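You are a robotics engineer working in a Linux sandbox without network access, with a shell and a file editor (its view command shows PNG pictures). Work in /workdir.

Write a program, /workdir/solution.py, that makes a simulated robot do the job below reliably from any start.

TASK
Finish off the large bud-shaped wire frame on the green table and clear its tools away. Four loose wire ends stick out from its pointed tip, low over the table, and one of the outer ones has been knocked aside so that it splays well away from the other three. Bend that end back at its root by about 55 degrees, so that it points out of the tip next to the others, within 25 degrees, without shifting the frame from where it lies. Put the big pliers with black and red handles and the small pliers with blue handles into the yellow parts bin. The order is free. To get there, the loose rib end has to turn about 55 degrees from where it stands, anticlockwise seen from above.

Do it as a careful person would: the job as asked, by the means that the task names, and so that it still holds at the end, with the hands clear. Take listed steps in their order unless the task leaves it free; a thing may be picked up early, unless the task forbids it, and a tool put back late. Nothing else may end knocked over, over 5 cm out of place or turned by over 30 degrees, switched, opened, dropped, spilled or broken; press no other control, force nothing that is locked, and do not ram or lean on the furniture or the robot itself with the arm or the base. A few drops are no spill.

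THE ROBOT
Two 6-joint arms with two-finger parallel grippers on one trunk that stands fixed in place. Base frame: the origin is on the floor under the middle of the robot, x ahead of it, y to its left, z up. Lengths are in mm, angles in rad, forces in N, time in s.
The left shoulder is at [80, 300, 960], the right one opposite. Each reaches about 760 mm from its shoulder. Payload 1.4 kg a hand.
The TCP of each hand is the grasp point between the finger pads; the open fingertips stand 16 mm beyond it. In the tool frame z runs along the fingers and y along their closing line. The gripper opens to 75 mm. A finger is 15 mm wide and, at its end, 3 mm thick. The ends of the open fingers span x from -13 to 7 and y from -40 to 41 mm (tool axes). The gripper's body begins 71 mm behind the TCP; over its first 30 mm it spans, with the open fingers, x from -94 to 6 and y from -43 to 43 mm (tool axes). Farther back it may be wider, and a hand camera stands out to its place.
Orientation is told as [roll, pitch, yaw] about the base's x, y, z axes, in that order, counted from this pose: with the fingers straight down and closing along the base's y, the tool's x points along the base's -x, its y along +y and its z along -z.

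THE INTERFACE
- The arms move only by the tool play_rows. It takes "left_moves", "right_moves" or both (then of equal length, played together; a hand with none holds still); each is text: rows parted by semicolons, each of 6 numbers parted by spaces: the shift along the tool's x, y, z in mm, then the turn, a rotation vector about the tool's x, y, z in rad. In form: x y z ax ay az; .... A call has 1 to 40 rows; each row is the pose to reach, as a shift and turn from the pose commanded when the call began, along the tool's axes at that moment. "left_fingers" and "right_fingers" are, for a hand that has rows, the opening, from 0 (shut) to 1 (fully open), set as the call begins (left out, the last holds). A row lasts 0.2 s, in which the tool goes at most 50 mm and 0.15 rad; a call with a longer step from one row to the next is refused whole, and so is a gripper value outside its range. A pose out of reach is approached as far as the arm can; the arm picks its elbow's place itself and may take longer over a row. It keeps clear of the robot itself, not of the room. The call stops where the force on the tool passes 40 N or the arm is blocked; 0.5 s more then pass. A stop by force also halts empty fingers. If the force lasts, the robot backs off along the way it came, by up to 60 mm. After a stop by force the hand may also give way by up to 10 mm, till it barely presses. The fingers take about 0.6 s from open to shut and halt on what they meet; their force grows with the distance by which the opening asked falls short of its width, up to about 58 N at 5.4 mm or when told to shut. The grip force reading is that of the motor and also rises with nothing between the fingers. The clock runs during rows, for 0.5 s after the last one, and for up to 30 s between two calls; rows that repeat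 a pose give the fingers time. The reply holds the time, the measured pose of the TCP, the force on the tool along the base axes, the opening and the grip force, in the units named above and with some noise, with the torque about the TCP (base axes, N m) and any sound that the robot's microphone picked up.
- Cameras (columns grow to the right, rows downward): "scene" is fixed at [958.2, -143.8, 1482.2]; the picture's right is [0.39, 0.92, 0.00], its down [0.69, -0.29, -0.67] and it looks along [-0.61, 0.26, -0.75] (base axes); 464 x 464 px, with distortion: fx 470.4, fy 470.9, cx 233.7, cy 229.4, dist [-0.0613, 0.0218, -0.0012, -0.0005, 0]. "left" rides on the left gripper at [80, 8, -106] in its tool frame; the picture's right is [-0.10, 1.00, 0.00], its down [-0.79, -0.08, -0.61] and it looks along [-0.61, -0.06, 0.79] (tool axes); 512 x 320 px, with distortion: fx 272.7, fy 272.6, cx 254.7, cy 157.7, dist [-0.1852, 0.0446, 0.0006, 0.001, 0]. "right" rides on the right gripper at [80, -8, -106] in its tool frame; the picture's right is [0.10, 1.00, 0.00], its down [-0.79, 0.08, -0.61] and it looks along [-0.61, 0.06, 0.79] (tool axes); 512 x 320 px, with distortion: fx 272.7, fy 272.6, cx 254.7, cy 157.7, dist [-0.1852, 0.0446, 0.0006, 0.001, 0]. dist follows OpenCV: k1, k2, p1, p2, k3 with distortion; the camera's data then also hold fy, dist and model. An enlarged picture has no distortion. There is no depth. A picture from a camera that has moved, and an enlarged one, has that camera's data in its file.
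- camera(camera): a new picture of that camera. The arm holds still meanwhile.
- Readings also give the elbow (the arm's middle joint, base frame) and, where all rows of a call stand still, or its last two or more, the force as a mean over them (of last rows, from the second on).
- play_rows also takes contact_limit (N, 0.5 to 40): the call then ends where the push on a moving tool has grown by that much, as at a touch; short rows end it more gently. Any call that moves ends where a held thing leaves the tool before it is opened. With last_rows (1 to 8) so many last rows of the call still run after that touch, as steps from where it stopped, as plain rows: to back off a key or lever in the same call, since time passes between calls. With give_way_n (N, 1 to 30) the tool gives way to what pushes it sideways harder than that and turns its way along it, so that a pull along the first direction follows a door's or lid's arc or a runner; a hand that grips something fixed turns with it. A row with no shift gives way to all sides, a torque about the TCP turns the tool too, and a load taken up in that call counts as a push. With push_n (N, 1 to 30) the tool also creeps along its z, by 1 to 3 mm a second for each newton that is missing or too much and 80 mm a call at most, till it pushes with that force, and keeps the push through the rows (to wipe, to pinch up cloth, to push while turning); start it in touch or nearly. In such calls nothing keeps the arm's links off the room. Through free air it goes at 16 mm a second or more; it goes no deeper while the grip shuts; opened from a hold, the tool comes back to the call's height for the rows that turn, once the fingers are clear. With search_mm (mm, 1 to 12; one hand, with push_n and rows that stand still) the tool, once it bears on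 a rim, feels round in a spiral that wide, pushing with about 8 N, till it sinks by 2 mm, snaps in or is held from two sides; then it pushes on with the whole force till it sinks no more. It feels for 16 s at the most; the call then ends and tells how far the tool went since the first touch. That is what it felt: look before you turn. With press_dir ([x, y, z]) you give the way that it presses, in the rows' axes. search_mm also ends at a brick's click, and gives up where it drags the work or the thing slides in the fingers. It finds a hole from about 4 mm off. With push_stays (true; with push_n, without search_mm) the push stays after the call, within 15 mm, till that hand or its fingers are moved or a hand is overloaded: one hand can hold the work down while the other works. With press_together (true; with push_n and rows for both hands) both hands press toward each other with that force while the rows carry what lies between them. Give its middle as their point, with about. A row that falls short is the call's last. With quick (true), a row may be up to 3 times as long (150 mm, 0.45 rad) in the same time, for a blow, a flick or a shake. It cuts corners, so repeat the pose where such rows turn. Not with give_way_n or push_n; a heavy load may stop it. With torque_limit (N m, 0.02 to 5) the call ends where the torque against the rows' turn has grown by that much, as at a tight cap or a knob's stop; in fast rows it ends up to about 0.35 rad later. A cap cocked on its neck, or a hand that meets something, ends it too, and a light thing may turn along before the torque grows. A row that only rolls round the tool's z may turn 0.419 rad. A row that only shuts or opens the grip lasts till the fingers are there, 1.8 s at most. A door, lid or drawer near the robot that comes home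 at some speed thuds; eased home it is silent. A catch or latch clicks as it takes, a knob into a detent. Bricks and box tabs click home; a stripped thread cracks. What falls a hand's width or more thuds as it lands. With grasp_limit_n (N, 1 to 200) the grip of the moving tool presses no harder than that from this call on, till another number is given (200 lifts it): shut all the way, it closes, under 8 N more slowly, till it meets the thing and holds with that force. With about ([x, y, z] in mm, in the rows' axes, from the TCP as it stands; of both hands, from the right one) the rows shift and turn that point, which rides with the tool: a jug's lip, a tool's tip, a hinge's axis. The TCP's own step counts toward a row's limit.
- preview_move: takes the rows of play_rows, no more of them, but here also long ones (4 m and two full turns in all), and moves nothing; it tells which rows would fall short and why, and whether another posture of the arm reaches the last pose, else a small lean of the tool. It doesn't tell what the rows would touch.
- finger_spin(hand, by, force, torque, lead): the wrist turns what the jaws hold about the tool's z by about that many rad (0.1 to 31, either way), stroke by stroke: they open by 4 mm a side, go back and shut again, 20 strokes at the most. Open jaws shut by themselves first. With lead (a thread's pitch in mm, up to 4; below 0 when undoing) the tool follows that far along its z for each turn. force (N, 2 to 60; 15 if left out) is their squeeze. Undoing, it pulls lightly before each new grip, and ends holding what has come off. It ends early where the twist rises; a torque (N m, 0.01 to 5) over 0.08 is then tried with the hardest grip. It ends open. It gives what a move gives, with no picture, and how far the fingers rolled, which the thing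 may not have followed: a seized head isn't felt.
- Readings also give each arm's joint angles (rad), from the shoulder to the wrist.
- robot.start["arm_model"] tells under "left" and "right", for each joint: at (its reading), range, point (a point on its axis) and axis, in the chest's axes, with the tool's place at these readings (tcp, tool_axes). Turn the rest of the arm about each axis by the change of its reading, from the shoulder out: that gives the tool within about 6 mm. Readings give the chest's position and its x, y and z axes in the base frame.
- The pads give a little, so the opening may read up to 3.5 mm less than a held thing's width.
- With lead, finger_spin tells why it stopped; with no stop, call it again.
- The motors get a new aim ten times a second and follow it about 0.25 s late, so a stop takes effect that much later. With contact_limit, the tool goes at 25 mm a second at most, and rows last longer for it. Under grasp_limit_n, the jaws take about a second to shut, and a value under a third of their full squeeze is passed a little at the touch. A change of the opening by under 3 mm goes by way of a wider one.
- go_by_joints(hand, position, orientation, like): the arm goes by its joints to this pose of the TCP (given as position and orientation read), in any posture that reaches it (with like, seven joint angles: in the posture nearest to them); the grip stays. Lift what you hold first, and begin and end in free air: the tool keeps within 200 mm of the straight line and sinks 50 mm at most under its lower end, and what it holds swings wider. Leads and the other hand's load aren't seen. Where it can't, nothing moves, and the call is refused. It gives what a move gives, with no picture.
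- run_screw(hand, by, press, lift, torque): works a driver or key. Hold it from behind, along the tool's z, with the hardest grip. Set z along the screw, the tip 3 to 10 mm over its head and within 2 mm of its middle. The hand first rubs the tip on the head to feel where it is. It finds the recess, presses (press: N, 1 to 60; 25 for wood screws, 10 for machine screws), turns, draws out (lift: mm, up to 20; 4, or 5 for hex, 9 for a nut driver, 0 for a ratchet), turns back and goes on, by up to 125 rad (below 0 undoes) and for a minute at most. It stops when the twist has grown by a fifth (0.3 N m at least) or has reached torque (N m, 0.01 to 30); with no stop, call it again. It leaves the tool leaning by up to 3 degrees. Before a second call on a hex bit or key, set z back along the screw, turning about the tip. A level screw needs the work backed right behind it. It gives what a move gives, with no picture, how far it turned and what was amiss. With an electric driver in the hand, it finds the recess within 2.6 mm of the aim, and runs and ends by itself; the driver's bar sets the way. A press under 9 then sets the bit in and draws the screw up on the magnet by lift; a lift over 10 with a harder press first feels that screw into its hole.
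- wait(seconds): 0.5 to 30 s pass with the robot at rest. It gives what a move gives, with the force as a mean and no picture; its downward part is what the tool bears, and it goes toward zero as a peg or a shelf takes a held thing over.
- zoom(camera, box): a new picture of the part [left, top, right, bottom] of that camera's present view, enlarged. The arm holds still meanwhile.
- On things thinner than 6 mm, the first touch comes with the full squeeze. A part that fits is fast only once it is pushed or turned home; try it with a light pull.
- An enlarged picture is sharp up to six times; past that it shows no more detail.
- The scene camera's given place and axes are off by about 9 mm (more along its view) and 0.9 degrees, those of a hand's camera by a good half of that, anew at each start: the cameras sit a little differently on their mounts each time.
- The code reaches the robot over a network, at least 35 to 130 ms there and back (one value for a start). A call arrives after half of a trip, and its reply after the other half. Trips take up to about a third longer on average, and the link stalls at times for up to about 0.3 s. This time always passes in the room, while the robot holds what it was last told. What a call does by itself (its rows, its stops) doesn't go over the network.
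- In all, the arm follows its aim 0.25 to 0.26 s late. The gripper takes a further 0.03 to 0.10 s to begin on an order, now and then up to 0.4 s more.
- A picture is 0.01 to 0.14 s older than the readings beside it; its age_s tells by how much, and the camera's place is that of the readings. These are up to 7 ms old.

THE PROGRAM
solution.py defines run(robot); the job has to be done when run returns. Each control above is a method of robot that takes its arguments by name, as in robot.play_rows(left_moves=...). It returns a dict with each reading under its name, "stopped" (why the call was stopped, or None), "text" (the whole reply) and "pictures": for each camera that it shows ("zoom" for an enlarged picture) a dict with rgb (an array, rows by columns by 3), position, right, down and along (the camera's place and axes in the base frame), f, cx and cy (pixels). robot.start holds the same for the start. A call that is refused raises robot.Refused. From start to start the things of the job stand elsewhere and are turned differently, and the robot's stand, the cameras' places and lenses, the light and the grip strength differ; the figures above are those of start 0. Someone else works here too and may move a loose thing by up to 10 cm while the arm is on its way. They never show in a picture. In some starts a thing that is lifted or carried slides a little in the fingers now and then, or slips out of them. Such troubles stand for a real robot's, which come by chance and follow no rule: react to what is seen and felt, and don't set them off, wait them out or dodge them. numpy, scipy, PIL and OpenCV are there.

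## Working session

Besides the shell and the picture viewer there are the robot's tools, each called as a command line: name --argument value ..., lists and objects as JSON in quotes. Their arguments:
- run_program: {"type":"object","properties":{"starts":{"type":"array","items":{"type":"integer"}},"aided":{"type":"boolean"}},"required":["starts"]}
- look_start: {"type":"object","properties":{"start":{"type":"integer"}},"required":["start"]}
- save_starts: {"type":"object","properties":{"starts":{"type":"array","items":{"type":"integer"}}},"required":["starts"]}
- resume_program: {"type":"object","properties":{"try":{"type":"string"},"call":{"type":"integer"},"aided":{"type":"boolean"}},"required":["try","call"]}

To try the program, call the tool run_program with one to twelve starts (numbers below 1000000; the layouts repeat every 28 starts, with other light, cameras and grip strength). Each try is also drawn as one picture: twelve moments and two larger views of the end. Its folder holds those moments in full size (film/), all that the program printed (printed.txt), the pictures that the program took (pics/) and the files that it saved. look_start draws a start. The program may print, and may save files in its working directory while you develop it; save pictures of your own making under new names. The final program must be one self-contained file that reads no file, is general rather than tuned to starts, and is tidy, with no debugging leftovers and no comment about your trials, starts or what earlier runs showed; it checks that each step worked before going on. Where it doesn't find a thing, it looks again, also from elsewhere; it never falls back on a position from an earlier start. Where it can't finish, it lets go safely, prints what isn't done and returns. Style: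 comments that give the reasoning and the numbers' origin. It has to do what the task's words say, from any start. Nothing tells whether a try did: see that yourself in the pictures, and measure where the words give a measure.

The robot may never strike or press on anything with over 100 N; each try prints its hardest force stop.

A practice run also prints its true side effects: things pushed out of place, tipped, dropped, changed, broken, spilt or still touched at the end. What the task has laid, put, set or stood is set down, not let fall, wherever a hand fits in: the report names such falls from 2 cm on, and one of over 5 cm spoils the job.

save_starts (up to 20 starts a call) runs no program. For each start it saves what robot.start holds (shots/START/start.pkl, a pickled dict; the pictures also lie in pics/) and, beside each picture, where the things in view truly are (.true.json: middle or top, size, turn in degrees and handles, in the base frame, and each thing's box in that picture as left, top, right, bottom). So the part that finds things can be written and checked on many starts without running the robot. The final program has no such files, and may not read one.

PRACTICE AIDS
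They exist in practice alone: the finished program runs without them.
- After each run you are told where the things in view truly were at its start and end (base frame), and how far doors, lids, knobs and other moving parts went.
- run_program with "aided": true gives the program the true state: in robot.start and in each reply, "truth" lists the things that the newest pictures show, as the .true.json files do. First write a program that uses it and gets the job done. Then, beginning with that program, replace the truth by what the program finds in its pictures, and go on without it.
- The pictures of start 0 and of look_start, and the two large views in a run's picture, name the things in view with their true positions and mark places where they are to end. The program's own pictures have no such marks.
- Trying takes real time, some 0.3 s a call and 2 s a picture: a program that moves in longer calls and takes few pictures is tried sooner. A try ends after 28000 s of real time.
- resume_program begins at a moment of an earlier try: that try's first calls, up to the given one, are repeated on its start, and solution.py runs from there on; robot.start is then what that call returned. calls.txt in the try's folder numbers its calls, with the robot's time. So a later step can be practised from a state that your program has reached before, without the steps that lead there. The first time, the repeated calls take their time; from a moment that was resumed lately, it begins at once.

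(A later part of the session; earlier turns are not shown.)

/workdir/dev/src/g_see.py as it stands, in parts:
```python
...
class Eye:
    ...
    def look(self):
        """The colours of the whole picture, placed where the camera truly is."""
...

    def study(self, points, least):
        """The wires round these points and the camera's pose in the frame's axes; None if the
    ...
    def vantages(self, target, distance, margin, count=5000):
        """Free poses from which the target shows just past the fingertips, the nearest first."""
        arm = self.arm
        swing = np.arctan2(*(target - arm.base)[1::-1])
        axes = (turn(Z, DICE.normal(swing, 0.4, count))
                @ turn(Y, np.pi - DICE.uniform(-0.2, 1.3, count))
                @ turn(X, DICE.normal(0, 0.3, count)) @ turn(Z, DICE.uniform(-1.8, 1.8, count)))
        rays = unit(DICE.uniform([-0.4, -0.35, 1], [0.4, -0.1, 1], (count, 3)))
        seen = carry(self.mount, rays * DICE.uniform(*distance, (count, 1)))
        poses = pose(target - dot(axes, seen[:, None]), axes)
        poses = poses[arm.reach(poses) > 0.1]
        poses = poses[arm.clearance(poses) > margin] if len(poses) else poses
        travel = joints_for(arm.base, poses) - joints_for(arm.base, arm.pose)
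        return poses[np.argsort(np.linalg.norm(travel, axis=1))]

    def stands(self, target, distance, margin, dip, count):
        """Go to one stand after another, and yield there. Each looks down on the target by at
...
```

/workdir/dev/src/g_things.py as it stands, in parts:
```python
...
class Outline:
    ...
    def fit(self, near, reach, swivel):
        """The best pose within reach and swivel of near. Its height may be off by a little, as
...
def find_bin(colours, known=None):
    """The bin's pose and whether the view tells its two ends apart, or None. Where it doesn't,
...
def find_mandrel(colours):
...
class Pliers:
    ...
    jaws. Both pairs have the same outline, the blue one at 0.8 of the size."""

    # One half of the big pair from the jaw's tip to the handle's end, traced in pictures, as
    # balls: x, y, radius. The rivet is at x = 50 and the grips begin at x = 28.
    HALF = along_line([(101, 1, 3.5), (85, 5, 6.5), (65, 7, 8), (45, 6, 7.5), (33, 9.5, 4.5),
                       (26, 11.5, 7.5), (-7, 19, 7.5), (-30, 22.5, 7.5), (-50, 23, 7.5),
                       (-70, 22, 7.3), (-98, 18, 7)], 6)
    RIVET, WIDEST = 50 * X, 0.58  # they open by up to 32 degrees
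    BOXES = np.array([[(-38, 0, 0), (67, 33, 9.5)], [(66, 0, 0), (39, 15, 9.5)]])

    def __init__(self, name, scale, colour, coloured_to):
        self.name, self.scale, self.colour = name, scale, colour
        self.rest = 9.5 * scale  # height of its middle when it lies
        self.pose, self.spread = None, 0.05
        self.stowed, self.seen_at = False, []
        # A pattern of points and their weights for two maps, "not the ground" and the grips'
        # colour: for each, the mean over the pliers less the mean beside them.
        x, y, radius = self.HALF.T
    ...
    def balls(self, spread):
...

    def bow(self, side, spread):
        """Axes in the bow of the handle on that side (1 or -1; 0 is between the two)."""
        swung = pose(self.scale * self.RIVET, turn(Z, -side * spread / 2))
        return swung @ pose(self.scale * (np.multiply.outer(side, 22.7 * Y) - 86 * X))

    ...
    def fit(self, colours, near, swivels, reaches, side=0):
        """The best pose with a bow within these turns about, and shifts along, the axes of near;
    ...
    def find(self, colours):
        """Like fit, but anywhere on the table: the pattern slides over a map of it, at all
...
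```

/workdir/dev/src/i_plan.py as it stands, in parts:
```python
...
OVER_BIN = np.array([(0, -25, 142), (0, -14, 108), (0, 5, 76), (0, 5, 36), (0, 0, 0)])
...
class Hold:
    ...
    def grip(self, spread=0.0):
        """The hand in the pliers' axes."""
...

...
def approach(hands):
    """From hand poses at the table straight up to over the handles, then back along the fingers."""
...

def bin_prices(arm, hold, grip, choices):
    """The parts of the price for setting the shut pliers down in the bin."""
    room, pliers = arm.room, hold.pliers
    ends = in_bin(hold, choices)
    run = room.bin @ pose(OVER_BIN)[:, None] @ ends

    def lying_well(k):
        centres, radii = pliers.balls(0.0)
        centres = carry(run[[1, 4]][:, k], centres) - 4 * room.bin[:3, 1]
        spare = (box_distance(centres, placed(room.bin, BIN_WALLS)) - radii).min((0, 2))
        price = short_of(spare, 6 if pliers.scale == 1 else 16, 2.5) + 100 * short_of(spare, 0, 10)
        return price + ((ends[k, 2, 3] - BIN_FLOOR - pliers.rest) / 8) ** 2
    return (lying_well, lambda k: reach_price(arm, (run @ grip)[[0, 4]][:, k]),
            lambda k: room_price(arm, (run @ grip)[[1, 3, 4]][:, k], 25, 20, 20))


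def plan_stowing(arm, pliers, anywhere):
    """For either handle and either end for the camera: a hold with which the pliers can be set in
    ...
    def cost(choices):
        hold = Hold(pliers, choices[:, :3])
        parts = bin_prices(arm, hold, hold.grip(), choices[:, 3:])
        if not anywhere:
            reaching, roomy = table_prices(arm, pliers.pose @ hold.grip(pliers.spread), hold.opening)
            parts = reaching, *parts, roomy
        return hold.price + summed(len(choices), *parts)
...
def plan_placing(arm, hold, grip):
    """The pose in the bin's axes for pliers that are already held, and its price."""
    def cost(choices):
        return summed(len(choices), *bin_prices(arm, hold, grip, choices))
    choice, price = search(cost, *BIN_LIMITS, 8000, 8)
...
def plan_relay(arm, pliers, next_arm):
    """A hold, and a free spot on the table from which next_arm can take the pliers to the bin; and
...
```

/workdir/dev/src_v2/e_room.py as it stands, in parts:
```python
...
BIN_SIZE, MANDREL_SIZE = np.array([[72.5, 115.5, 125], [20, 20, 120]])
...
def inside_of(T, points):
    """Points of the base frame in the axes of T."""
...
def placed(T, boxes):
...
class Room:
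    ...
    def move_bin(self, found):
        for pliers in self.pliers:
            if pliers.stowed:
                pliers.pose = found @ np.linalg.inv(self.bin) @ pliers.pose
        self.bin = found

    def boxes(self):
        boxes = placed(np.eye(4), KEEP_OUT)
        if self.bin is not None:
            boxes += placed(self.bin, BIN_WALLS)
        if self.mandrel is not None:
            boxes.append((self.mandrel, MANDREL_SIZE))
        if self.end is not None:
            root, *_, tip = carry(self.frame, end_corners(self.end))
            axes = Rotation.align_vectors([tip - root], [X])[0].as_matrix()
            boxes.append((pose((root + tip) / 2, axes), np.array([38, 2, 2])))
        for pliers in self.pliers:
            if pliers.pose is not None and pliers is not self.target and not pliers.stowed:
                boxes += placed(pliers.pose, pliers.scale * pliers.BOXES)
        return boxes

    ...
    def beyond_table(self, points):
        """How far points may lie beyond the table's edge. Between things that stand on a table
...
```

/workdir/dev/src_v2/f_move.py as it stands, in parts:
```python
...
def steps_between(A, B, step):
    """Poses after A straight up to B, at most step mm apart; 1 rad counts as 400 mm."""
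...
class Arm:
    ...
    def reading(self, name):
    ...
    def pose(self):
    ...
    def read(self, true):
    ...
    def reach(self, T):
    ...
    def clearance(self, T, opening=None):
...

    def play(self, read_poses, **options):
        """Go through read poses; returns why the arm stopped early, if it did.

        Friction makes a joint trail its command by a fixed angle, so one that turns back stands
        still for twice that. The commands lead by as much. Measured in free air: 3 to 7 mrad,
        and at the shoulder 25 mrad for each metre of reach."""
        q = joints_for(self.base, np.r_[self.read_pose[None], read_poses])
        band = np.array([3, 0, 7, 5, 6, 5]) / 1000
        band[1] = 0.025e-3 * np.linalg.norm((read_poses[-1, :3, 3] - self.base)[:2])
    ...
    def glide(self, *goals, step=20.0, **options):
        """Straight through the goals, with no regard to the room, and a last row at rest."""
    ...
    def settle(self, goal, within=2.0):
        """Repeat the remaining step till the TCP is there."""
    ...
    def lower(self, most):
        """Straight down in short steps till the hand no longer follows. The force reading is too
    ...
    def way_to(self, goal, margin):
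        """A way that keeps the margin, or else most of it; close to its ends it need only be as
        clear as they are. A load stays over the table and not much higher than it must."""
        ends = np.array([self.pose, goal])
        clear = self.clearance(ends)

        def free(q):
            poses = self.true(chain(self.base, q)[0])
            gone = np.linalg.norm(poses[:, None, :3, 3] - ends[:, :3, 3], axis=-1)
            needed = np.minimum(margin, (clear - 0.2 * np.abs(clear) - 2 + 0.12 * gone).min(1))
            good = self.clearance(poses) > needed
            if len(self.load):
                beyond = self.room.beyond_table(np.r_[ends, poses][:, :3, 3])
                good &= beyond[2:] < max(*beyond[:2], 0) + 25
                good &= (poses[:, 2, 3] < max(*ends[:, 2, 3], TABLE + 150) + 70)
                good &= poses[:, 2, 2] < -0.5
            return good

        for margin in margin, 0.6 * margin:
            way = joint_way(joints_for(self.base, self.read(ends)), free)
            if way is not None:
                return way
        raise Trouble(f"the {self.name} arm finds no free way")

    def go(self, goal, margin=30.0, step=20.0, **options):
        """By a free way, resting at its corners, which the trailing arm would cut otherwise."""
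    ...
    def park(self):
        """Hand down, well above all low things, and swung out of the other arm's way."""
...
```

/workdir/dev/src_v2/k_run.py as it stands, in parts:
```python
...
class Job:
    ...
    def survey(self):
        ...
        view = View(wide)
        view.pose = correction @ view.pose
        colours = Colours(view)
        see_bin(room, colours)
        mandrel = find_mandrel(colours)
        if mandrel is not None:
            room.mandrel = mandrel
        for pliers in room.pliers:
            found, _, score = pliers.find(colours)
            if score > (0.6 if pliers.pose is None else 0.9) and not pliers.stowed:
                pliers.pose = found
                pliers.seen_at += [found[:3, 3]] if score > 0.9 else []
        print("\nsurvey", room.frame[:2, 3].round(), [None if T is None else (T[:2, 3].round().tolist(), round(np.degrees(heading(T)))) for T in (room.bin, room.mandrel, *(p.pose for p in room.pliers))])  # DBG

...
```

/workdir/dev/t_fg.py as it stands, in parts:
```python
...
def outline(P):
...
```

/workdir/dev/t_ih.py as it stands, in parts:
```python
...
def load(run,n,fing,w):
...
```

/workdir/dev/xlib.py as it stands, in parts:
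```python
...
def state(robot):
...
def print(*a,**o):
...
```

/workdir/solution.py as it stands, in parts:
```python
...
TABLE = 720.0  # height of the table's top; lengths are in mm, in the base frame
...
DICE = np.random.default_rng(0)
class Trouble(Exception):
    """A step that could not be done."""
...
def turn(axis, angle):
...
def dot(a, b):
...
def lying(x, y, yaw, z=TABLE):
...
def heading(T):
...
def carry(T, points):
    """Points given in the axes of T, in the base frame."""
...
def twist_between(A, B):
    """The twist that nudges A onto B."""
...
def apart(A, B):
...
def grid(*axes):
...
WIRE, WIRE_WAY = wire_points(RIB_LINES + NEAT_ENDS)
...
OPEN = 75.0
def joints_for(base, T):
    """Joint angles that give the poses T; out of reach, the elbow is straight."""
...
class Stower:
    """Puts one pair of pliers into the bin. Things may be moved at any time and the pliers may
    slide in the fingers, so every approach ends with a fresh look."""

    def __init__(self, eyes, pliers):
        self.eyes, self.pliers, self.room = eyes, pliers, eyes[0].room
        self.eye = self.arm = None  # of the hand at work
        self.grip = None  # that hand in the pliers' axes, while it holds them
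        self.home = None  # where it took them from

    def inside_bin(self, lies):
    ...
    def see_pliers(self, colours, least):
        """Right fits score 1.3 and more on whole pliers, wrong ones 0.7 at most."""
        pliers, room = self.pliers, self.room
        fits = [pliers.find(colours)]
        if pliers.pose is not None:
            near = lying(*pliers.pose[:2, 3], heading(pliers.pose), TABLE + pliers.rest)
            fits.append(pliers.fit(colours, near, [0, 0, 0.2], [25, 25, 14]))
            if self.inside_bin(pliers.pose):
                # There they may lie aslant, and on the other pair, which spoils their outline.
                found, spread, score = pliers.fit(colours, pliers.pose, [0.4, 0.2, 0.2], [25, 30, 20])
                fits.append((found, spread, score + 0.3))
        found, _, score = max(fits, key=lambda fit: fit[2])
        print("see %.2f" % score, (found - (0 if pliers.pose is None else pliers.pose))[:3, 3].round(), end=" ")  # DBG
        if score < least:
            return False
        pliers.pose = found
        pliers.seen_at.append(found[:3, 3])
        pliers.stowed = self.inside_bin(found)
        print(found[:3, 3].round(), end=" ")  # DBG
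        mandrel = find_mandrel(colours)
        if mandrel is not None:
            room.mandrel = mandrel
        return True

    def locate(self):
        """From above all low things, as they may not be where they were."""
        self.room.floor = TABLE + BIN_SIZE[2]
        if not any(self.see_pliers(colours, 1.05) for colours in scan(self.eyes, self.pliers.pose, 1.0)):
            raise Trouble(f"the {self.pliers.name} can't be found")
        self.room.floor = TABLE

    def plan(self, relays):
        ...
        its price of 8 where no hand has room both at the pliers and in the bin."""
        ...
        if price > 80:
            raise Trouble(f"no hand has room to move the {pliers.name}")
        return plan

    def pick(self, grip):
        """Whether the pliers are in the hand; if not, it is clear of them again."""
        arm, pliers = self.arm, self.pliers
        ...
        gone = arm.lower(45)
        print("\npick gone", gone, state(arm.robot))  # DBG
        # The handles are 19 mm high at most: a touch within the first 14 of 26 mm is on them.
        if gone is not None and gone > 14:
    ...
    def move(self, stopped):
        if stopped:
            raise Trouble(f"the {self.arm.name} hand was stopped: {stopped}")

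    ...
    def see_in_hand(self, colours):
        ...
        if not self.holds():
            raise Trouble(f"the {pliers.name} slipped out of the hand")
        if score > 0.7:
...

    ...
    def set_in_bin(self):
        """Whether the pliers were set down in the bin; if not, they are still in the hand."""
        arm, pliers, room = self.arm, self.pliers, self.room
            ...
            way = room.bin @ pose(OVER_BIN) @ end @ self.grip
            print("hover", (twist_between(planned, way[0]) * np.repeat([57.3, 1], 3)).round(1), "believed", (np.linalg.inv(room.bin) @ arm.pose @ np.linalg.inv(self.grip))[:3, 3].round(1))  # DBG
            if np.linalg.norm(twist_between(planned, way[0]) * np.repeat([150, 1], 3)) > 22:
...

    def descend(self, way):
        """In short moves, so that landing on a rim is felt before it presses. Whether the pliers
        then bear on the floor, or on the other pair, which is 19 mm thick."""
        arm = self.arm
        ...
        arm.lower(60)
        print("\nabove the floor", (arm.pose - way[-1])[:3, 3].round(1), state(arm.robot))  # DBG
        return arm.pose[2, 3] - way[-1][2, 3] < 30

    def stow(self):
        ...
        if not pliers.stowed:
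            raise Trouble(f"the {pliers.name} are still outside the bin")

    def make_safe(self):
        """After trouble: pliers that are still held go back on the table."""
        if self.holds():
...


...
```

```bash
cd /workdir/dev; cat src/h_bend.py; cat t_pp.py load.py fake.py mont.py
```

```text
# ---------------------------------------------------------------- bending the wire end

PAD_POINT = np.array([-7.0, 0.0, 0.0])  # 11 mm or more inside every edge of the pad
# The end is to turn by 55 degrees, give or take 25. It springs back by about 4.
GOAL_TURN, ENOUGH_TURN, SPRING_BACK = np.radians([53, 43, 4])
HOOP, HOOP_WAY = np.array([-206.0, 48.0, 158.0]), unit(np.array([0.05, -0.72, 0.69]))


def pad_axes(shape):
    """Axes of a pad that lies flat against the wire's last link, square to its path: x down the
    hinge, y against the push, z towards the root."""
    corners = end_corners(shape)
    way = unit(corners[3] - corners[2])
    push = unit(np.cross(HINGE, way))
    return np.array([np.cross(push, way), -push, -way]).T


def touch(shape, axes, depth, shut):
    """Lay the +y finger's pad against the wire, its middle that deep along it from the tip. For
    each of the tool's axes: the TCP's place if the fingers were shut, and the gap that the wire
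    takes up."""
    corners = end_corners(shape)
    middle = corners[3] + np.outer(depth, pad_axes(shape)[:, 2])
    wire = (along_line(corners[:0:-1], 2) - middle[:, None]) @ axes + PAD_POINT
    x, y, z = np.moveaxis(wire, -1, 0)
    y = y + shut[:, None] * (6 - 0.21 * z)
    y = np.where((x < 6) & (z < 17) & (x > z - 24), y, np.nan)
    behind = np.nanmax(y, 1) + 1
    return middle - axes @ PAD_POINT + behind[:, None] * axes[:, :, 1], behind - np.nanmin(y, 1) + 1


def stroke_poses(frame, shape, sweep, choices, steps):
    """A choice is the pad's dip towards the table, the fingers' swivel in its plane, the wire's
    slant to it half way, the gap, the depth, and the ways in and out. Gives the poses (one in
    free air at either end), and what speaks against each choice."""
    dip, swivel, slant, gap, depth, *ways = choices.T
    pad = pad_axes(shape + X * sweep / 2) @ turn(Z, dip)
    axes = pad @ turn(X, slant) @ turn(Y, swivel)
    back = axes[:, :, 1]
    places, taken = map(np.array, zip(*(touch(shape + X * share * sweep, axes, depth, gap == 0)
                                        for share in np.linspace(0, 1, steps))))
    places = places - gap[:, None] / 2 * back
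    spare = np.where(gap == 0, 20, gap - taken.max(0))
    first, last = places[[0, -1]] + np.clip(spare / 2, 0, 10)[:, None] * back
    way_in, way_out = (-(pad @ turn(Y, -way))[:, :, 0] * 32 for way in ways)
    places = np.array([first + way_in, first, *places[1:], last, last + way_out])
    askew = np.arccos(np.cos(dip) * np.cos(np.abs(slant) + sweep / 2))
    against = (askew / 0.55) ** 4 + (np.maximum(20 - spare, 0) / 3.5) ** 2 + ((10 - depth) / 5) ** 2
    return frame @ pose(places, axes), against


def plan_stroke(arm, shape, sweep):
    def cost(choices):
        poses, against = stroke_poses(arm.room.frame, shape, sweep, choices, 3)
        able = np.flatnonzero((arm.reach(poses[2]) > 0.04) & (against < 60))
        able = able[arm.reach(poses[:, able]).min(0) > 0.04] if len(able) else able
        room = np.full(len(choices), -99.0)
        if len(able):
            room[able] = arm.roominess(poses[:, able], choices[able, 3]).min(0)
            against[able] += 8 * np.maximum(0.3 - arm.reach(poses[:, able]).min(0), 0)
        return against + (np.maximum(22 - room, 0) / 4) ** 2
    plans = [search(cost, [-0.7, 0, -0.7, least, 0, 0, 0], [0.7, 1.4, 0.7, most, 14, 1.4, 1.4], 3000, 8)
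             for least, most in ((0, 0), (14, 50))]
    return min(plans, key=lambda plan: plan[1])


def fit_shape(sights, usual, low, high):
    """The shape of the splayed end, with a turn between low and high, that best meets the wires
    in these views; and for each view, how much of it shows there (1 at the most). A point counts
    by the length that it shows, and not at all in front of a rib or where the cloth is hidden."""
    ribs = [cKDTree(unit(WIRE - camera[:3, 3])) for _, camera in sights]

    def evidence(shapes):
        corners = end_corners(shapes)
        links = np.diff(corners, axis=1)[:, 1:, None]
        points = (corners[:, 1:3, None] + links * np.linspace(0.08, 0.96, 9)[:, None])
        ways, points = unit(links + 0 * points).reshape(-1, 3), points.reshape(-1, 3)
        for (wires, camera), known in zip(sights, ribs):
            seen, fit, _, _ = wires.match(points, ways, camera, 1.2)
            rays = unit(points - camera[:3, 3])
            seen &= known.query(rays, distance_upper_bound=0.01)[0] > 0.01
            shown = seen * np.linalg.norm(np.cross(rays, ways), axis=1)
            yield (shown * (fit - 0.25) / 0.75).reshape(len(shapes), -1).mean(1)

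    def cost(shapes):
        return 1.2 * np.abs(shapes - usual)[:, 1:].sum(1) - sum(evidence(shapes))
    shape, _ = search(cost, np.r_[low, usual[1:] - 0.3], np.r_[high, usual[1:] + 0.3], 8000)
    return shape, np.ravel(list(evidence(shape[None])))


class Holder:
    """Holds the light frame by a hoop with the left hand, or bending would drag it along."""

    def __init__(self, eye):
        self.eye, self.arm = eye, eye.arm
        # The fingers close across the hoop, and lean by 35 degrees to come from outside the frame.
        across = unit(np.cross(HOOP_WAY, X))
        axes = np.array([-HOOP_WAY, np.cross(across, HOOP_WAY), -across]).T @ turn(X, -0.61)
        self.grip = eye.room.frame @ pose(HOOP - axes @ [-3, 0, 4], axes)

    def hold(self):
        arm, grip = self.arm, self.grip
        arm.grip(26)  # narrow enough for the meshes on either side of the hoop
        seen = 0
        for back in 170, 110, 45:
            arm.go(grip @ pose(-back * Z), 25)
            seen += bool(self.eye.study(around(grip[:3, 3], 80), 0.6))
        if not seen:
            raise Trouble("the frame's hoop isn't where it was")
        arm.settle(grip @ pose(-30 * Z))
        arm.in_frame = True
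        arm.glide(grip, step=5)
        arm.settle(grip, 1.5)
        arm.grip(0, grasp_limit_n=15)
        print("held", arm.reading("grip_width"), arm.reading("grasp_force"), twist_between(grip, arm.pose)[3:])  # DBG
        self.check()

    def check(self):
        """The hoop is a bundle of wires about 6 mm thick."""
        arm = self.arm
        arm.reply = arm.robot.wait(seconds=0.5)
        if not 1.5 < arm.reading("grip_width") < 14 or apart(arm.pose, self.grip) > 15:
            raise Trouble("the left hand doesn't hold the frame's hoop")


class Bender:
    """Bends the splayed end back with the right hand."""

    def __init__(self, eye):
        self.eye, self.arm, self.room = eye, eye.arm, eye.room
        self.target = carry(self.room.frame, TIP)[0]
        self.stands, self.sights = [], []

    def study(self):
        sight = self.eye.study(around(self.target, 55), 0.4)
        if sight:
            self.sights.append(sight)
        return sight

    def measure(self, less, more):
        """Find the end's shape in the sights, at most that much less or more turned than thought."""
        usual = self.room.end
        shape, shares = fit_shape(self.sights, usual, usual[0] - less, usual[0] + more)
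        print("shape", np.degrees(shape), shares * 10)  # DBG
        if shares.sum() < 0.25:
            raise Trouble("the splayed wire end can't be made out")
        self.room.end = shape

    def review(self, less, more):
        """Look from two sides; where possible from earlier stands, as the arm is well known there."""
        self.sights = []
        self.stands.reverse()
        for stand in self.stands[:]:
            self.arm.go(stand, 30)
            if not self.study():
                self.stands = []
        if len(self.stands) < 2:
            self.stands = []
            for stand in self.eye.stands(self.target, (240, 320), 35, 0.58, 6):
                if self.study():
                    self.stands.append(stand)
                if len(self.stands) == 2:
                    break
        if len(self.sights) < 2:
            raise Trouble("the frame's tip can't be seen from two sides")
        self.measure(less, more)

    def plan(self):
        """All of the rest in one stroke, or a half or a third of it, which may leave more room."""
        shape, self.room.end = self.room.end, None
        left = GOAL_TURN - shape[0]
        sweeps = [left / k + SPRING_BACK for k in (1, 2, 3) if k == 1 or left / k > np.radians(12)]
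        plans = [(*plan_stroke(self.arm, shape, sweep), sweep) for sweep in sweeps]
        self.room.end = shape
        choice, price, sweep = min(plans, key=lambda plan: plan[1] + 4 * left / plan[2])
        print("plan %.0f deg price %.1f" % (np.degrees(sweep), price), np.degrees(choice[:3]).round(), choice[3:])  # DBG
        if price > 60:
            raise Trouble("the right hand has no room at the wire end")
        return choice[None], sweep

    def stroke(self):
        """Push the end round its root with the flat of a finger; returns by how much at most."""
        arm, room = self.arm, self.room
        choice, sweep = self.plan()
        arm.grip(choice[0, 3])
        # Come in by two halts, each with a look at the frame that corrects the arm.
        entry = stroke_poses(room.frame, room.end, sweep, choice, 3)[0][0, 0]
        halts = pose(entry[:3, 3] + 45 * unit(DICE.normal(size=(200, 3))), entry[:3, :3])
        arm.go(halts[np.argmax(arm.roominess(halts) - 100 * (arm.reach(halts) < 0.03))], 25)
        seen = bool(self.study())
        arm.go(entry, 15, step=8)
        if not self.study() and not seen:
            raise Trouble("the frame doesn't show from close by")
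        self.measure(0.06, 0.06)
        steps = 2 + int(sweep * 70 / 4)  # 4 mm apart, 70 mm from the root
        entry, first, *push, last, away = stroke_poses(room.frame, room.end, sweep, choice, steps)[0][:, 0]
        arm.settle(entry)
        arm.settle(nudged(entry, twist_between(entry, first) / 3))
        arm.glide(first, step=4)
        print(" in", twist_between(first, arm.pose)[3:], state(arm.robot))  # DBG
        if apart(arm.pose, first) < 8:
            self.push(np.array(push), sweep)
            arm.glide(last, step=6)
        else:
            away, sweep = entry, 0
        arm.glide(away, step=8)
        print("   out", twist_between(arm.pose, away)[3:])  # DBG
        room.end = room.end + X * sweep
        return sweep

    def push(self, poses, sweep):
        """The soft arm falls behind by some 25 mm before the wire yields, so each call starts
        from where the hand has got to. Much more means that it is caught on something else."""
        arm, lag = self.arm, np.zeros(6)
        for rows in np.array_split(poses, int(sweep / np.radians(9)) + 1) + 2 * [poses[-1:]]:
            stopped = arm.play(arm.read(np.r_[rows, rows[-1:]]))
            lag += twist_between(arm.pose, rows[-1])
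            print("   ", twist_between(arm.pose, rows[-1])[3:].round(), state(arm.robot))  # DBG
            if stopped or np.linalg.norm(lag[3:]) > 55 or apart(arm.pose, poses[-1]) < 3.5:
                break
        # Take the push off in quarters, till the hand follows freely.
        for _ in range(0 if stopped else 4):
            goal = nudged(arm.pose, -lag / 4)
            arm.glide(goal, step=6)
            print("   back", apart(arm.pose, goal).round(1), np.linalg.norm(lag[3:] / 4).round(1), end="")  # DBG
            if apart(arm.pose, goal) < 0.3 * np.linalg.norm(lag[3:] / 4):
                break

    def bend(self, holder):
        self.review(self.room.end[0] + 0.2, 1.3 - self.room.end[0])
        for _ in range(6):
            if self.room.end[0] > ENOUGH_TURN:
                return
            if not holder.arm.in_frame:
                holder.hold()
            holder.check()
            self.review(self.stroke() + 0.1, 0.3)
            print("end", state(self.arm.robot))  # DBG
        if self.room.end[0] <= ENOUGH_TURN:
            raise Trouble("the wire end doesn't stay bent")
exec(open('/workdir/dev/fake.py').read())
def gs(h): return 'h%d e%d p%.0f'%(h.handle,round(h.choices[1]),np.degrees(h.choices[2]))
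for s in map(int,sys.argv[1:]):
    room,rb,L,R,T,C=world(s)
    for p in room.pliers:
        room.target=p; o='%2d %-4s'%(s,p.name); t0=time.time(); best=1e9
        for arm in(L,R):
            h,price=min(plan_stowing(arm,p,False),key=lambda x:x[1]); best=min(best,price)
            o+=' | %s %5.1f '%(arm.name[0],price)
            if price<80:
                e,_=plan_placing(arm,h,h.grip()); o+=gs(h)+' xy%.0f,%.0f hd%.0f ln%.0f'%(*e[:2,3],np.degrees(heading(e)),np.degrees(e[2,1]))
        o+=' %.0fs'%(time.time()-t0)
        if best>9:
            for arm in(L,R):
                h,spot,pr=plan_relay(L,p,arm); o+='\n      relay %s %.1f %s %s %.0f %.0fs'%(arm.name[0],pr,gs(h),spot[:2,3].round(),np.degrees(heading(spot)),time.time()-t0)
        print(o,flush=True); p.pose=None
import pickle,json,time,sys,glob
exec(''.join(open(f).read() for f in sorted(glob.glob('/workdir/dev/src/*.py'))))
np.set_printoptions(suppress=True,precision=2,linewidth=160)
def rd(r,h): return pose(r[h+'_position'],Rotation.from_euler('xyz',r[h+'_orientation']).as_matrix()@np.diag([-1.,1,-1]))
def truth(s):
    T={}
    for f in('scene','left','right'):
        for t in json.load(open(f'/workdir/shots/{s}/pics/000_{f}.true.json'))['things']: T[t['name']]=t
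    return T
_ff=frame_field(); frame_field=lambda:_ff
def layout(s):
    T={}
    for k in(s%28,s%28+28):
        if k<32: T.update(truth(k))
    if 'large wire frame' in T: C=np.array(T['large wire frame']['centre'][:2])
    elif 'thick wooden mandrel' in T: C=np.array(T['thick wooden mandrel']['centre'][:2])-[-196,396]
    else: C=np.array({2:(706,134),7:(732,126),12:(684,84),15:(732,96),22:(648,150),23:(666,144),10:(683,34)}[s%28],float)
    r=Room(); r.frame=lying(*C,0)
    if 'parts bin' in T: b=T['parts bin']; r.bin=lying(*b['centre'][:2],np.radians(b['yaw']))
    r.mandrel=lying(*(C+[-196,396]),0)
    for n,p in {'combination pliers':Pliers('big',1,'red',-5),'small blue pliers':Pliers('blue',.8,'blue',-110)}.items():
        if n in T: p.pose=lying(*T[n]['centre'][:2],np.radians(T[n]['yaw']),720+p.rest)@pose([0,12.5*p.scale,0]); p.seen_at=[p.pose[:3,3]]
        r.pliers.append(p)
    return r,T,C
def pic(run,n):
    f=glob.glob(f'/workdir/runs/{run}/pics/{n:03d}_*.png')[-1]; d=json.load(open(f[:-4]+'.json'))
    d={k:np.array(v) if isinstance(v,list) else v for k,v in d.items()}; d['rgb']=cv2.imread(f)[...,::-1].copy(); return d
exec(open('/workdir/dev/load.py').read())
class Fake:
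    def __init__(s,start):
        s.start=pickle.load(open(f'/workdir/shots/{start}/start.pkl','rb')); s.cmd={h:rd(s.start,h) for h in('left','right')}; s.w={'left':75,'right':75}; s.rows=0; s.calls=0
    def play_rows(s,**kw):
        s.calls+=1
        for h in s.cmd:
            if h+'_moves' in kw:
                R=np.array([r.split() for r in kw[h+'_moves'].split(';')],float); s.rows+=len(R)
                d=np.diff(np.vstack([0*R[:1],R]),axis=0); assert np.linalg.norm(d[:,:3],axis=1).max()<50 and np.linalg.norm(d[:,3:],axis=1).max()<0.15,(d.round(2))
                s.cmd[h]=s.cmd[h]@pose(R[-1,:3],rot(R[-1,3:]))
            if h+'_fingers' in kw: s.w[h]=75*kw[h+'_fingers']
        r={'stopped':None}
        for h in s.cmd:
            r[h+'_position']=s.cmd[h][:3,3]; r[h+'_orientation']=Rotation.from_matrix(s.cmd[h][:3,:3]*[-1,1,-1]).as_euler('xyz'); r[h+'_grip_width']=s.w[h]; r[h+'_grasp_force']=0
        return r
def state(r): return ''
def world(s):
    room,T,C=layout(s); rb=Fake(s); return room,rb,Arm(rb,'left',room),Arm(rb,'right',room),T,C
import sys,cv2,numpy as np,glob
d=sys.argv[1]; cols=int(sys.argv[2]); k=float(sys.argv[3]); ims=[]
for n in sys.argv[4:]:
    f=glob.glob(f'{d}/{n}*')[0] if n.endswith('g') else glob.glob(f'{d}/pics/{int(n):03d}_*.png')[0]
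    im=cv2.imread(f); im=cv2.resize(im,(int(512*k),int(320*k))) if im.shape[1]>im.shape[0] else cv2.copyMakeBorder(cv2.resize(im,(int(320*k),)*2),0,0,0,int(512*k)-int(320*k),0)
    cv2.putText(im,n,(3,14),0,.5,(255,255,0)); ims.append(im)
while len(ims)%cols: ims.append(ims[0]*0)
cv2.imwrite('/workdir/viz/a.png',np.vstack([np.hstack(ims[i:i+cols]) for i in range(0,len(ims),cols)]))
```

```bash
cd /workdir/dev; cp -r src src_v3; cat > src/j_stow.py <<'EOF'


# ---------------------------------------------------------------- putting the pliers away

def scan(eyes, hint, dip):
    """Yields the colours of ever new views, each from the hand that is nearer to the place: two of
    where a thing is thought to be, then one each along the near side of the table."""
    places = [(place, 1) for place in grid([400], [150, 400, -100, 550, -300], [TABLE])]
    for place, count in places if hint is None else [(hint[:3, 3], 2), *places]:
        eye = min(eyes, key=lambda eye: np.linalg.norm(place - eye.arm.base))
        for _ in eye.stands(place, (330, 420), 45, dip, count):
            eye.study(carry(eye.room.frame, WIRE), 0.5)
            yield eye.look()
        eye.arm.park()


def see_bin(room, colours):
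    found = find_bin(colours, room.bin)
    if found:
        room.move_bin(found[0])
    return found


def differ(A, B):
    """How far two poses of a hand are apart, with 1 rad counted as 120 mm."""
    return np.linalg.norm(twist_between(A, B) * np.repeat([120, 1], 3))


class Stower:
    """Puts one pair of pliers into the bin. Things may be moved at any time and the pliers may
    slide in the fingers, so every approach ends with a fresh look."""

    def __init__(self, eyes, pliers):
        self.eyes, self.pliers, self.room = eyes, pliers, eyes[0].room
        self.eye = self.arm = self.hold = None  # of the hand at work
        self.grip = None  # that hand in the pliers' axes, while it holds them
        self.home = None  # where it took them from

    def inside_bin(self, lies):
        ends = inside_of(self.room.bin, carry(lies, grid([-60, 60], [0], [0])))
        return (np.abs(ends) < BIN_SIZE * [1, 1, 0.6]).all()

    def see_pliers(self, colours, least):
        """Right fits score 1.3 and more on whole pliers, wrong ones 0.7 at most."""
        pliers, room, fits = self.pliers, self.room, []
        if pliers.pose is not None:
            near = pliers.flat(pliers.pose) @ pliers.bow(0, 0)
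            fits.append(pliers.fit(colours, near, [0, 0, 0.2], [25, 25, 14]))
            if self.inside_bin(pliers.pose):
                # There they may lie aslant, and on the other pair, which spoils their outline.
                near = pliers.pose @ pliers.bow(0, 0)
                found, spread, score = pliers.fit(colours, near, [0.4, 0.2, 0.2], [25, 30, 20])
                fits.append((found, spread, score + 0.3))
        if all(score < 1.2 for _, _, score in fits):
            fits.append(pliers.find(colours))
        found, spread, score = max(fits, key=lambda fit: fit[2])
        print("\nsee", [round(f[2], 2) for f in fits], "spread %.2f" % spread, found[:3, 3].round(), "%.0f" % np.degrees(heading(found)), end=" ")  # DBG
        if score < least:
            return False
        pliers.pose, pliers.spread, pliers.stowed = found, spread, self.inside_bin(found)
        pliers.seen_at.append(found[:3, 3])
        mandrel = find_mandrel(colours)
        if mandrel is not None:
            room.mandrel = mandrel
        return True

    def locate(self):
        """From above all low things, as they may not be where they were."""
        self.room.floor = TABLE + BIN_SIZE[2]
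        views = scan(self.eyes, self.pliers.pose, 1.0)
        if not any(self.see_pliers(colours, 1.05) for colours in views):
            raise Trouble(f"the {self.pliers.name} can't be found")
        self.room.floor = TABLE

    def plan(self, relays):
        """The hand, its hold, and a spot to lay the pliers down on first, or None. That is worth
        its price of 8 where no hand has room both at the pliers and in the bin."""
        pliers, extra = self.pliers, 8 + 10 * relays
        plans = [(price, eye, hold, None) for eye in self.eyes
                 for hold, price in plan_stowing(eye.arm, pliers, False)]
        if min(plan[0] for plan in plans) > extra + 1:
            eye = min(self.eyes, key=lambda eye: apart(pliers.pose, pose(eye.arm.base)))
            for next_eye in self.eyes:
                hold, spot, price = plan_relay(eye.arm, pliers, next_eye.arm)
                plans.append((price + extra, eye, hold, spot))
        price, *plan = min(plans, key=lambda plan: plan[0])
        print("\nplans", [int(p[0]) for p in plans], plan[0].arm.name, plan[1].choices.round(2).tolist(), plan[2] is not None and plan[2][:2, 3])  # DBG
        if price > 80:
            raise Trouble(f"no hand has room to move the {pliers.name}")
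        return plan

    def pick(self):
        """Whether the pliers are in the hand; if not, it is clear of them again."""
        arm, pliers, hold = self.arm, self.pliers, self.hold
        goal = planned = pliers.pose @ hold.grip(pliers.spread)
        hover = approach(planned)[3]
        arm.grip(hold.opening, grasp_limit_n=200)
        arm.go(hover, 25)
        for stage in 3, 2:
            arm.settle(approach(goal)[stage], 4)
            seen = self.see_pliers(self.eye.look(), 0.85)
            goal = pliers.pose @ hold.grip(pliers.spread)
            if not seen or differ(planned, goal) > 25:
                arm.glide(hover)
                return False
        _, above, behind, _ = approach(goal)
        arm.settle(above)
        gone = arm.lower(45)
        print("\npick gone", gone, state(arm.robot))  # DBG
        # The handles are 19 mm high at most: a touch within the first 14 of 26 mm is on them.
        if gone is not None and gone > 14:
            self.home = pliers.flat(pliers.pose)
            arm.grip(0)
            print("width", arm.reading("grip_width"), arm.reading("grasp_force"))  # DBG
            if 9 < arm.reading("grip_width") / pliers.scale < 21:  # a handle is 15 mm wide
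                self.take_up(hold.grip(pliers.spread))
                higher = [behind] if arm.clearance(behind) > 12 else []
                self.move(arm.glide(above, *higher, step=10))
                return True
            arm.grip(hold.opening)
        arm.glide(above, hover, step=10)
        return False

    def take_up(self, grip, swings=(0.0,)):
        """From now on the arm reckons with the pliers, swung about the pads by any of these."""
        centres, radii = self.pliers.balls(self.pliers.spread)
        spins = turn(np.linalg.inv(self.hold.hand)[:3, 1], swings)
        self.grip = grip
        self.arm.load = np.vstack([np.c_[inside_of(grip, centres) @ spin.T, radii, 0 * radii]
                                   for spin in spins])

    def move(self, stopped):
        if stopped:
            raise Trouble(f"the {self.arm.name} hand was stopped: {stopped}")

    def holds(self):
        return self.grip is not None and self.arm.reading("grip_width") > 5

    def sit_well(self, colours):
        """Whether the pliers are much as they were taken. They may have opened, slid along the
        pads, or swung about the line between them."""
        pliers, hold, hand = self.pliers, self.hold, self.arm.pose
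        if not self.holds():
            raise Trouble(f"the {pliers.name} slipped out of the hand")
        near = hand @ np.linalg.inv(hold.hand)
        fits = [pliers.fit(colours, near @ pose(0 * Z, turn(Y, swing)), [0.15, 0.3, 0.15],
                           [25, 2, 6], hold.handle) for swing in (0, 0.6, 1.2)]
        found, spread, score = max(fits, key=lambda fit: fit[2])
        print("\nin hand", [round(f[2], 2) for f in fits], "spread %.2f" % spread, (twist_between(np.eye(4), np.linalg.inv(near) @ found @ pliers.bow(hold.handle, spread)) * np.repeat([57.3, 1], 3)).round(1), self.arm.reading("grip_width"), state(self.arm.robot))  # DBG
        if score < 0.4:
            self.take_up(hold.grip(pliers.spread), (0, 0.4, 0.8, 1.2))
            return False
        pliers.spread = spread
        self.take_up(np.linalg.inv(found) @ hand)
        return score == fits[0][2]

    def shut(self):
        """Open pliers take too much room in the bin. Their joint is loose: the free handle falls
        shut once it lies uphill by 26 degrees."""
        arm = self.arm
        lies = arm.pose @ np.linalg.inv(self.grip)
        x, y, z, yaw = DICE.uniform([-80, -80, -10, -1], [80, 80, 100, 1], (4000, 4)).T
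        level = pose(lies[:3, 3]) @ lying(x, y, heading(lies) + yaw, z)
        poses = arm.nearest_free(level @ pose(0 * Z, turn(X, -0.6 * self.hold.handle)) @ self.grip, 25)
        if len(poses):
            arm.go(poses[0], 25)
            arm.reply = arm.robot.wait(seconds=0.5)

    def let_go(self, *way_out):
        """Open by 9 mm a side, as there may be no more room, and leave."""
        arm, pliers = self.arm, self.pliers
        pliers.pose = arm.pose @ np.linalg.inv(self.grip)
        arm.grip(min(arm.reading("grip_width") + 18, OPEN))
        self.grip, arm.load = None, arm.load[:0]
        self.move(arm.glide(*way_out, step=10))

    def lay_down(self, spot):
        """Pliers that hang from the fingers touch with their jaws first, and swing up about them."""
        arm, pliers = self.arm, self.pliers
        goal = spot @ self.hold.grip(pliers.spread)
        above = approach(goal)[1]
        sag = carry(spot - goal @ np.linalg.inv(self.grip), 100 * pliers.scale * X)[0]
        first = pose(sag * (sag[2] > 10)) @ above
        if apart(arm.pose, above) > 30:
            arm.go(pose(20 * Z) @ first, 20)
            self.move(arm.glide(first, step=6))
        arm.settle(above, 4)
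        gone = arm.lower(60)
        print("\nlaid", gone, state(arm.robot))  # DBG
        self.let_go(*approach(arm.pose)[1:])

    def set_in_bin(self):
        """Whether the pliers were set down in the bin; if not, they are still in the hand."""
        arm, pliers, room = self.arm, self.pliers, self.room
        for _ in range(5):
            if pliers.spread > 0.12:
                self.shut()
                if not self.sit_well(self.eye.look()):
                    return False
            spread = pliers.spread
            end, price = plan_placing(arm, self.hold, self.grip)
            print("placing", round(price, 1), end[:3, 3].round(), "lean %.0f" % np.degrees(end[2, 1]))  # DBG
            if price > 40:
                return False
            planned = room.bin @ pose(OVER_BIN[0]) @ end @ self.grip
            arm.go(planned, 25)
            arm.settle(planned, 4)
            colours = self.eye.look()
            if not self.sit_well(colours):
                return False
            if not see_bin(room, colours):
                raise Trouble("the parts bin isn't where it was")
            way = room.bin @ pose(OVER_BIN) @ end @ self.grip
            print("hover", (twist_between(planned, way[0]) * np.repeat([57.3, 1], 3)).round(1), "believed", (np.linalg.inv(room.bin) @ arm.pose @ np.linalg.inv(self.grip))[:3, 3].round(1))  # DBG
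            if differ(planned, way[0]) > 22 or pliers.spread > spread + 0.08:
                continue
            if self.descend(way):
                self.let_go(*way[-2::-1])
                return True
            back = [at for at in way[:0:-1] if at[2, 3] > arm.pose[2, 3] - 5]
            self.move(arm.glide(*back, way[0], step=10))
        return False

    def descend(self, way):
        """In short moves, so that landing on a rim is felt before it presses. Whether the pliers
        then bear on the floor, or on the other pair, which is 19 mm thick."""
        arm = self.arm
        arm.settle(way[0])
        for a, b in zip(way[:3], way[1:4]):
            for goal in steps_between(a, b, 20):
                self.move(arm.glide(goal, step=6))
                print("  d", twist_between(arm.pose, goal)[3:].round().astype(int), end="")  # DBG
                if arm.pose[2, 3] - goal[2, 3] > 8:
                    return False
        arm.lower(60)
        print("\nabove the floor", (arm.pose - way[-1])[:3, 3].round(1), state(arm.robot))  # DBG
        return arm.pose[2, 3] - way[-1][2, 3] < 30

    def stow(self):
        pliers, room = self.pliers, self.room
        room.target, relays = pliers, 0
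        self.locate()
        for _ in range(8):
            if pliers.stowed:
                return
            self.eye, self.hold, spot = self.plan(relays)
            self.arm = self.eye.arm
            for arm in set(room.arms) - {self.arm}:
                arm.park()
            if self.pick():
                if not self.sit_well(self.eye.look()):
                    self.lay_down(self.home)
                elif spot is not None or not self.set_in_bin():
                    self.lay_down(self.home if spot is None else spot)
                    relays += 1
                self.arm.grip(OPEN)
            if not self.see_pliers(self.eye.look(), 0.95):
                self.locate()
        if not pliers.stowed:
            raise Trouble(f"the {pliers.name} are still outside the bin")

    def make_safe(self):
        """After trouble: pliers that are still held go back on the table."""
        if self.holds():
            try:
                self.lay_down(self.home)
            except Trouble:
                if self.holds():
                    self.arm.lower(300)
                    self.let_go(pose(100 * Z) @ self.arm.pose)
        if self.grip is not None:
            self.pliers.pose = self.arm.pose @ np.linalg.inv(self.grip)
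            self.grip, self.arm.load = None, self.arm.load[:0]
EOF
python3 - <<'EOF'
import re
def sub(f,a,b,n=1):
    p='/workdir/dev/src/'+f; s=open(p).read(); assert s.count(a)==n,(f,a,s.count(a)); open(p,'w').write(s.replace(a,b))
sub('g_things.py','''    BOXES = np.array([[(-38, 0, 0), (67, 33, 9.5)], [(66, 0, 0), (39, 15, 9.5)]])
''','')
sub('g_things.py','''    def bow(self, side, spread):''','''    def boxes(self):
        """One round the handles and one round the jaws."""
        boxes = [[(-38, 0, 0), (67, 31 + 65 * self.spread, 9.5)],
                 [(66, 0, 0), (39, 15 + 15 * self.spread, 9.5)]]
        return placed(self.pose, self.scale * np.array(boxes))

    def flat(self, T):
        """That pose, laid on the table."""
        return lying(*T[:2, 3], heading(T), TABLE + self.rest)

    def bow(self, side, spread):''')
sub('e_room.py','placed(pliers.pose, pliers.scale * pliers.BOXES)','pliers.boxes()')
sub('f_move.py','''    def play(self, read_poses''','''    def nearest_free(self, poses, margin):
        """Those of the poses that are in reach and keep the margin, the nearest first."""
        poses = poses[self.reach(poses) > 0.1]
        poses = poses[self.clearance(poses) > margin] if len(poses) else poses
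        travel = joints_for(self.base, poses) - joints_for(self.base, self.pose)
        return poses[np.argsort(np.linalg.norm(travel, axis=1))]

    def play(self, read_poses''')
sub('g_see.py','''        poses = pose(target - dot(axes, seen[:, None]), axes)
        poses = poses[arm.reach(poses) > 0.1]
        poses = poses[arm.clearance(poses) > margin] if len(poses) else poses
        travel = joints_for(arm.base, poses) - joints_for(arm.base, arm.pose)
        return poses[np.argsort(np.linalg.norm(travel, axis=1))]
''','''        return arm.nearest_free(pose(target - dot(axes, seen[:, None]), axes), margin)
''')
sub('f_move.py','''A load stays over the table and not much higher than it must."""''','''Pliers stay over the table and not much higher than they must, and
        their free handle stays less than 6 degrees downhill: from about 9 on, it falls open."""''')
sub('f_move.py','''                beyond = self.room.beyond_table(np.r_[ends, poses][:, :3, 3])
                good &= beyond[2:] < max(*beyond[:2], 0) + 25
''','''                beyond = self.room.beyond_table(np.r_[ends, poses][:, :3, 3])
                uphill = np.sign(self.load[:, 1].mean()) * np.r_[ends, poses][:, 2, 1]
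                good &= beyond[2:] < max(*beyond[:2], 0) + 25
                good &= uphill[2:] > min(*uphill[:2] - 0.02, -0.1)
''')
sub('i_plan.py','''def bin_prices(arm, hold, grip, choices):
    """The parts of the price for setting the shut pliers down in the bin."""''','''def bin_prices(arm, hold, grip, spread, choices):
    """The parts of the price for setting the pliers down in the bin."""''')
sub('i_plan.py','''        centres, radii = pliers.balls(0.0)
        centres = carry(run''','''        centres, radii = pliers.balls(spread)
        centres = carry(run''')
sub('i_plan.py','bin_prices(arm, hold, hold.grip(), choices[:, 3:])','bin_prices(arm, hold, hold.grip(), 0.0, choices[:, 3:])')
sub('i_plan.py','*bin_prices(arm, hold, grip, choices))','*bin_prices(arm, hold, grip, hold.pliers.spread, choices))')
sub('k_run.py','''            found, _, score = pliers.find(colours)''','''            found, spread, score = pliers.find(colours)''')
sub('k_run.py','''                pliers.pose = found
''','''                pliers.pose, pliers.spread = found, spread
''')
EOF
echo "STEPS=slice(0,2)" > x10.py; ./build.sh "xlib.py x10.py"; python3 -m pyflakes ../solution.py 2>&1 | head
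```

```text
2055 ../solution.py
python3.13: No module named pyflakes
```

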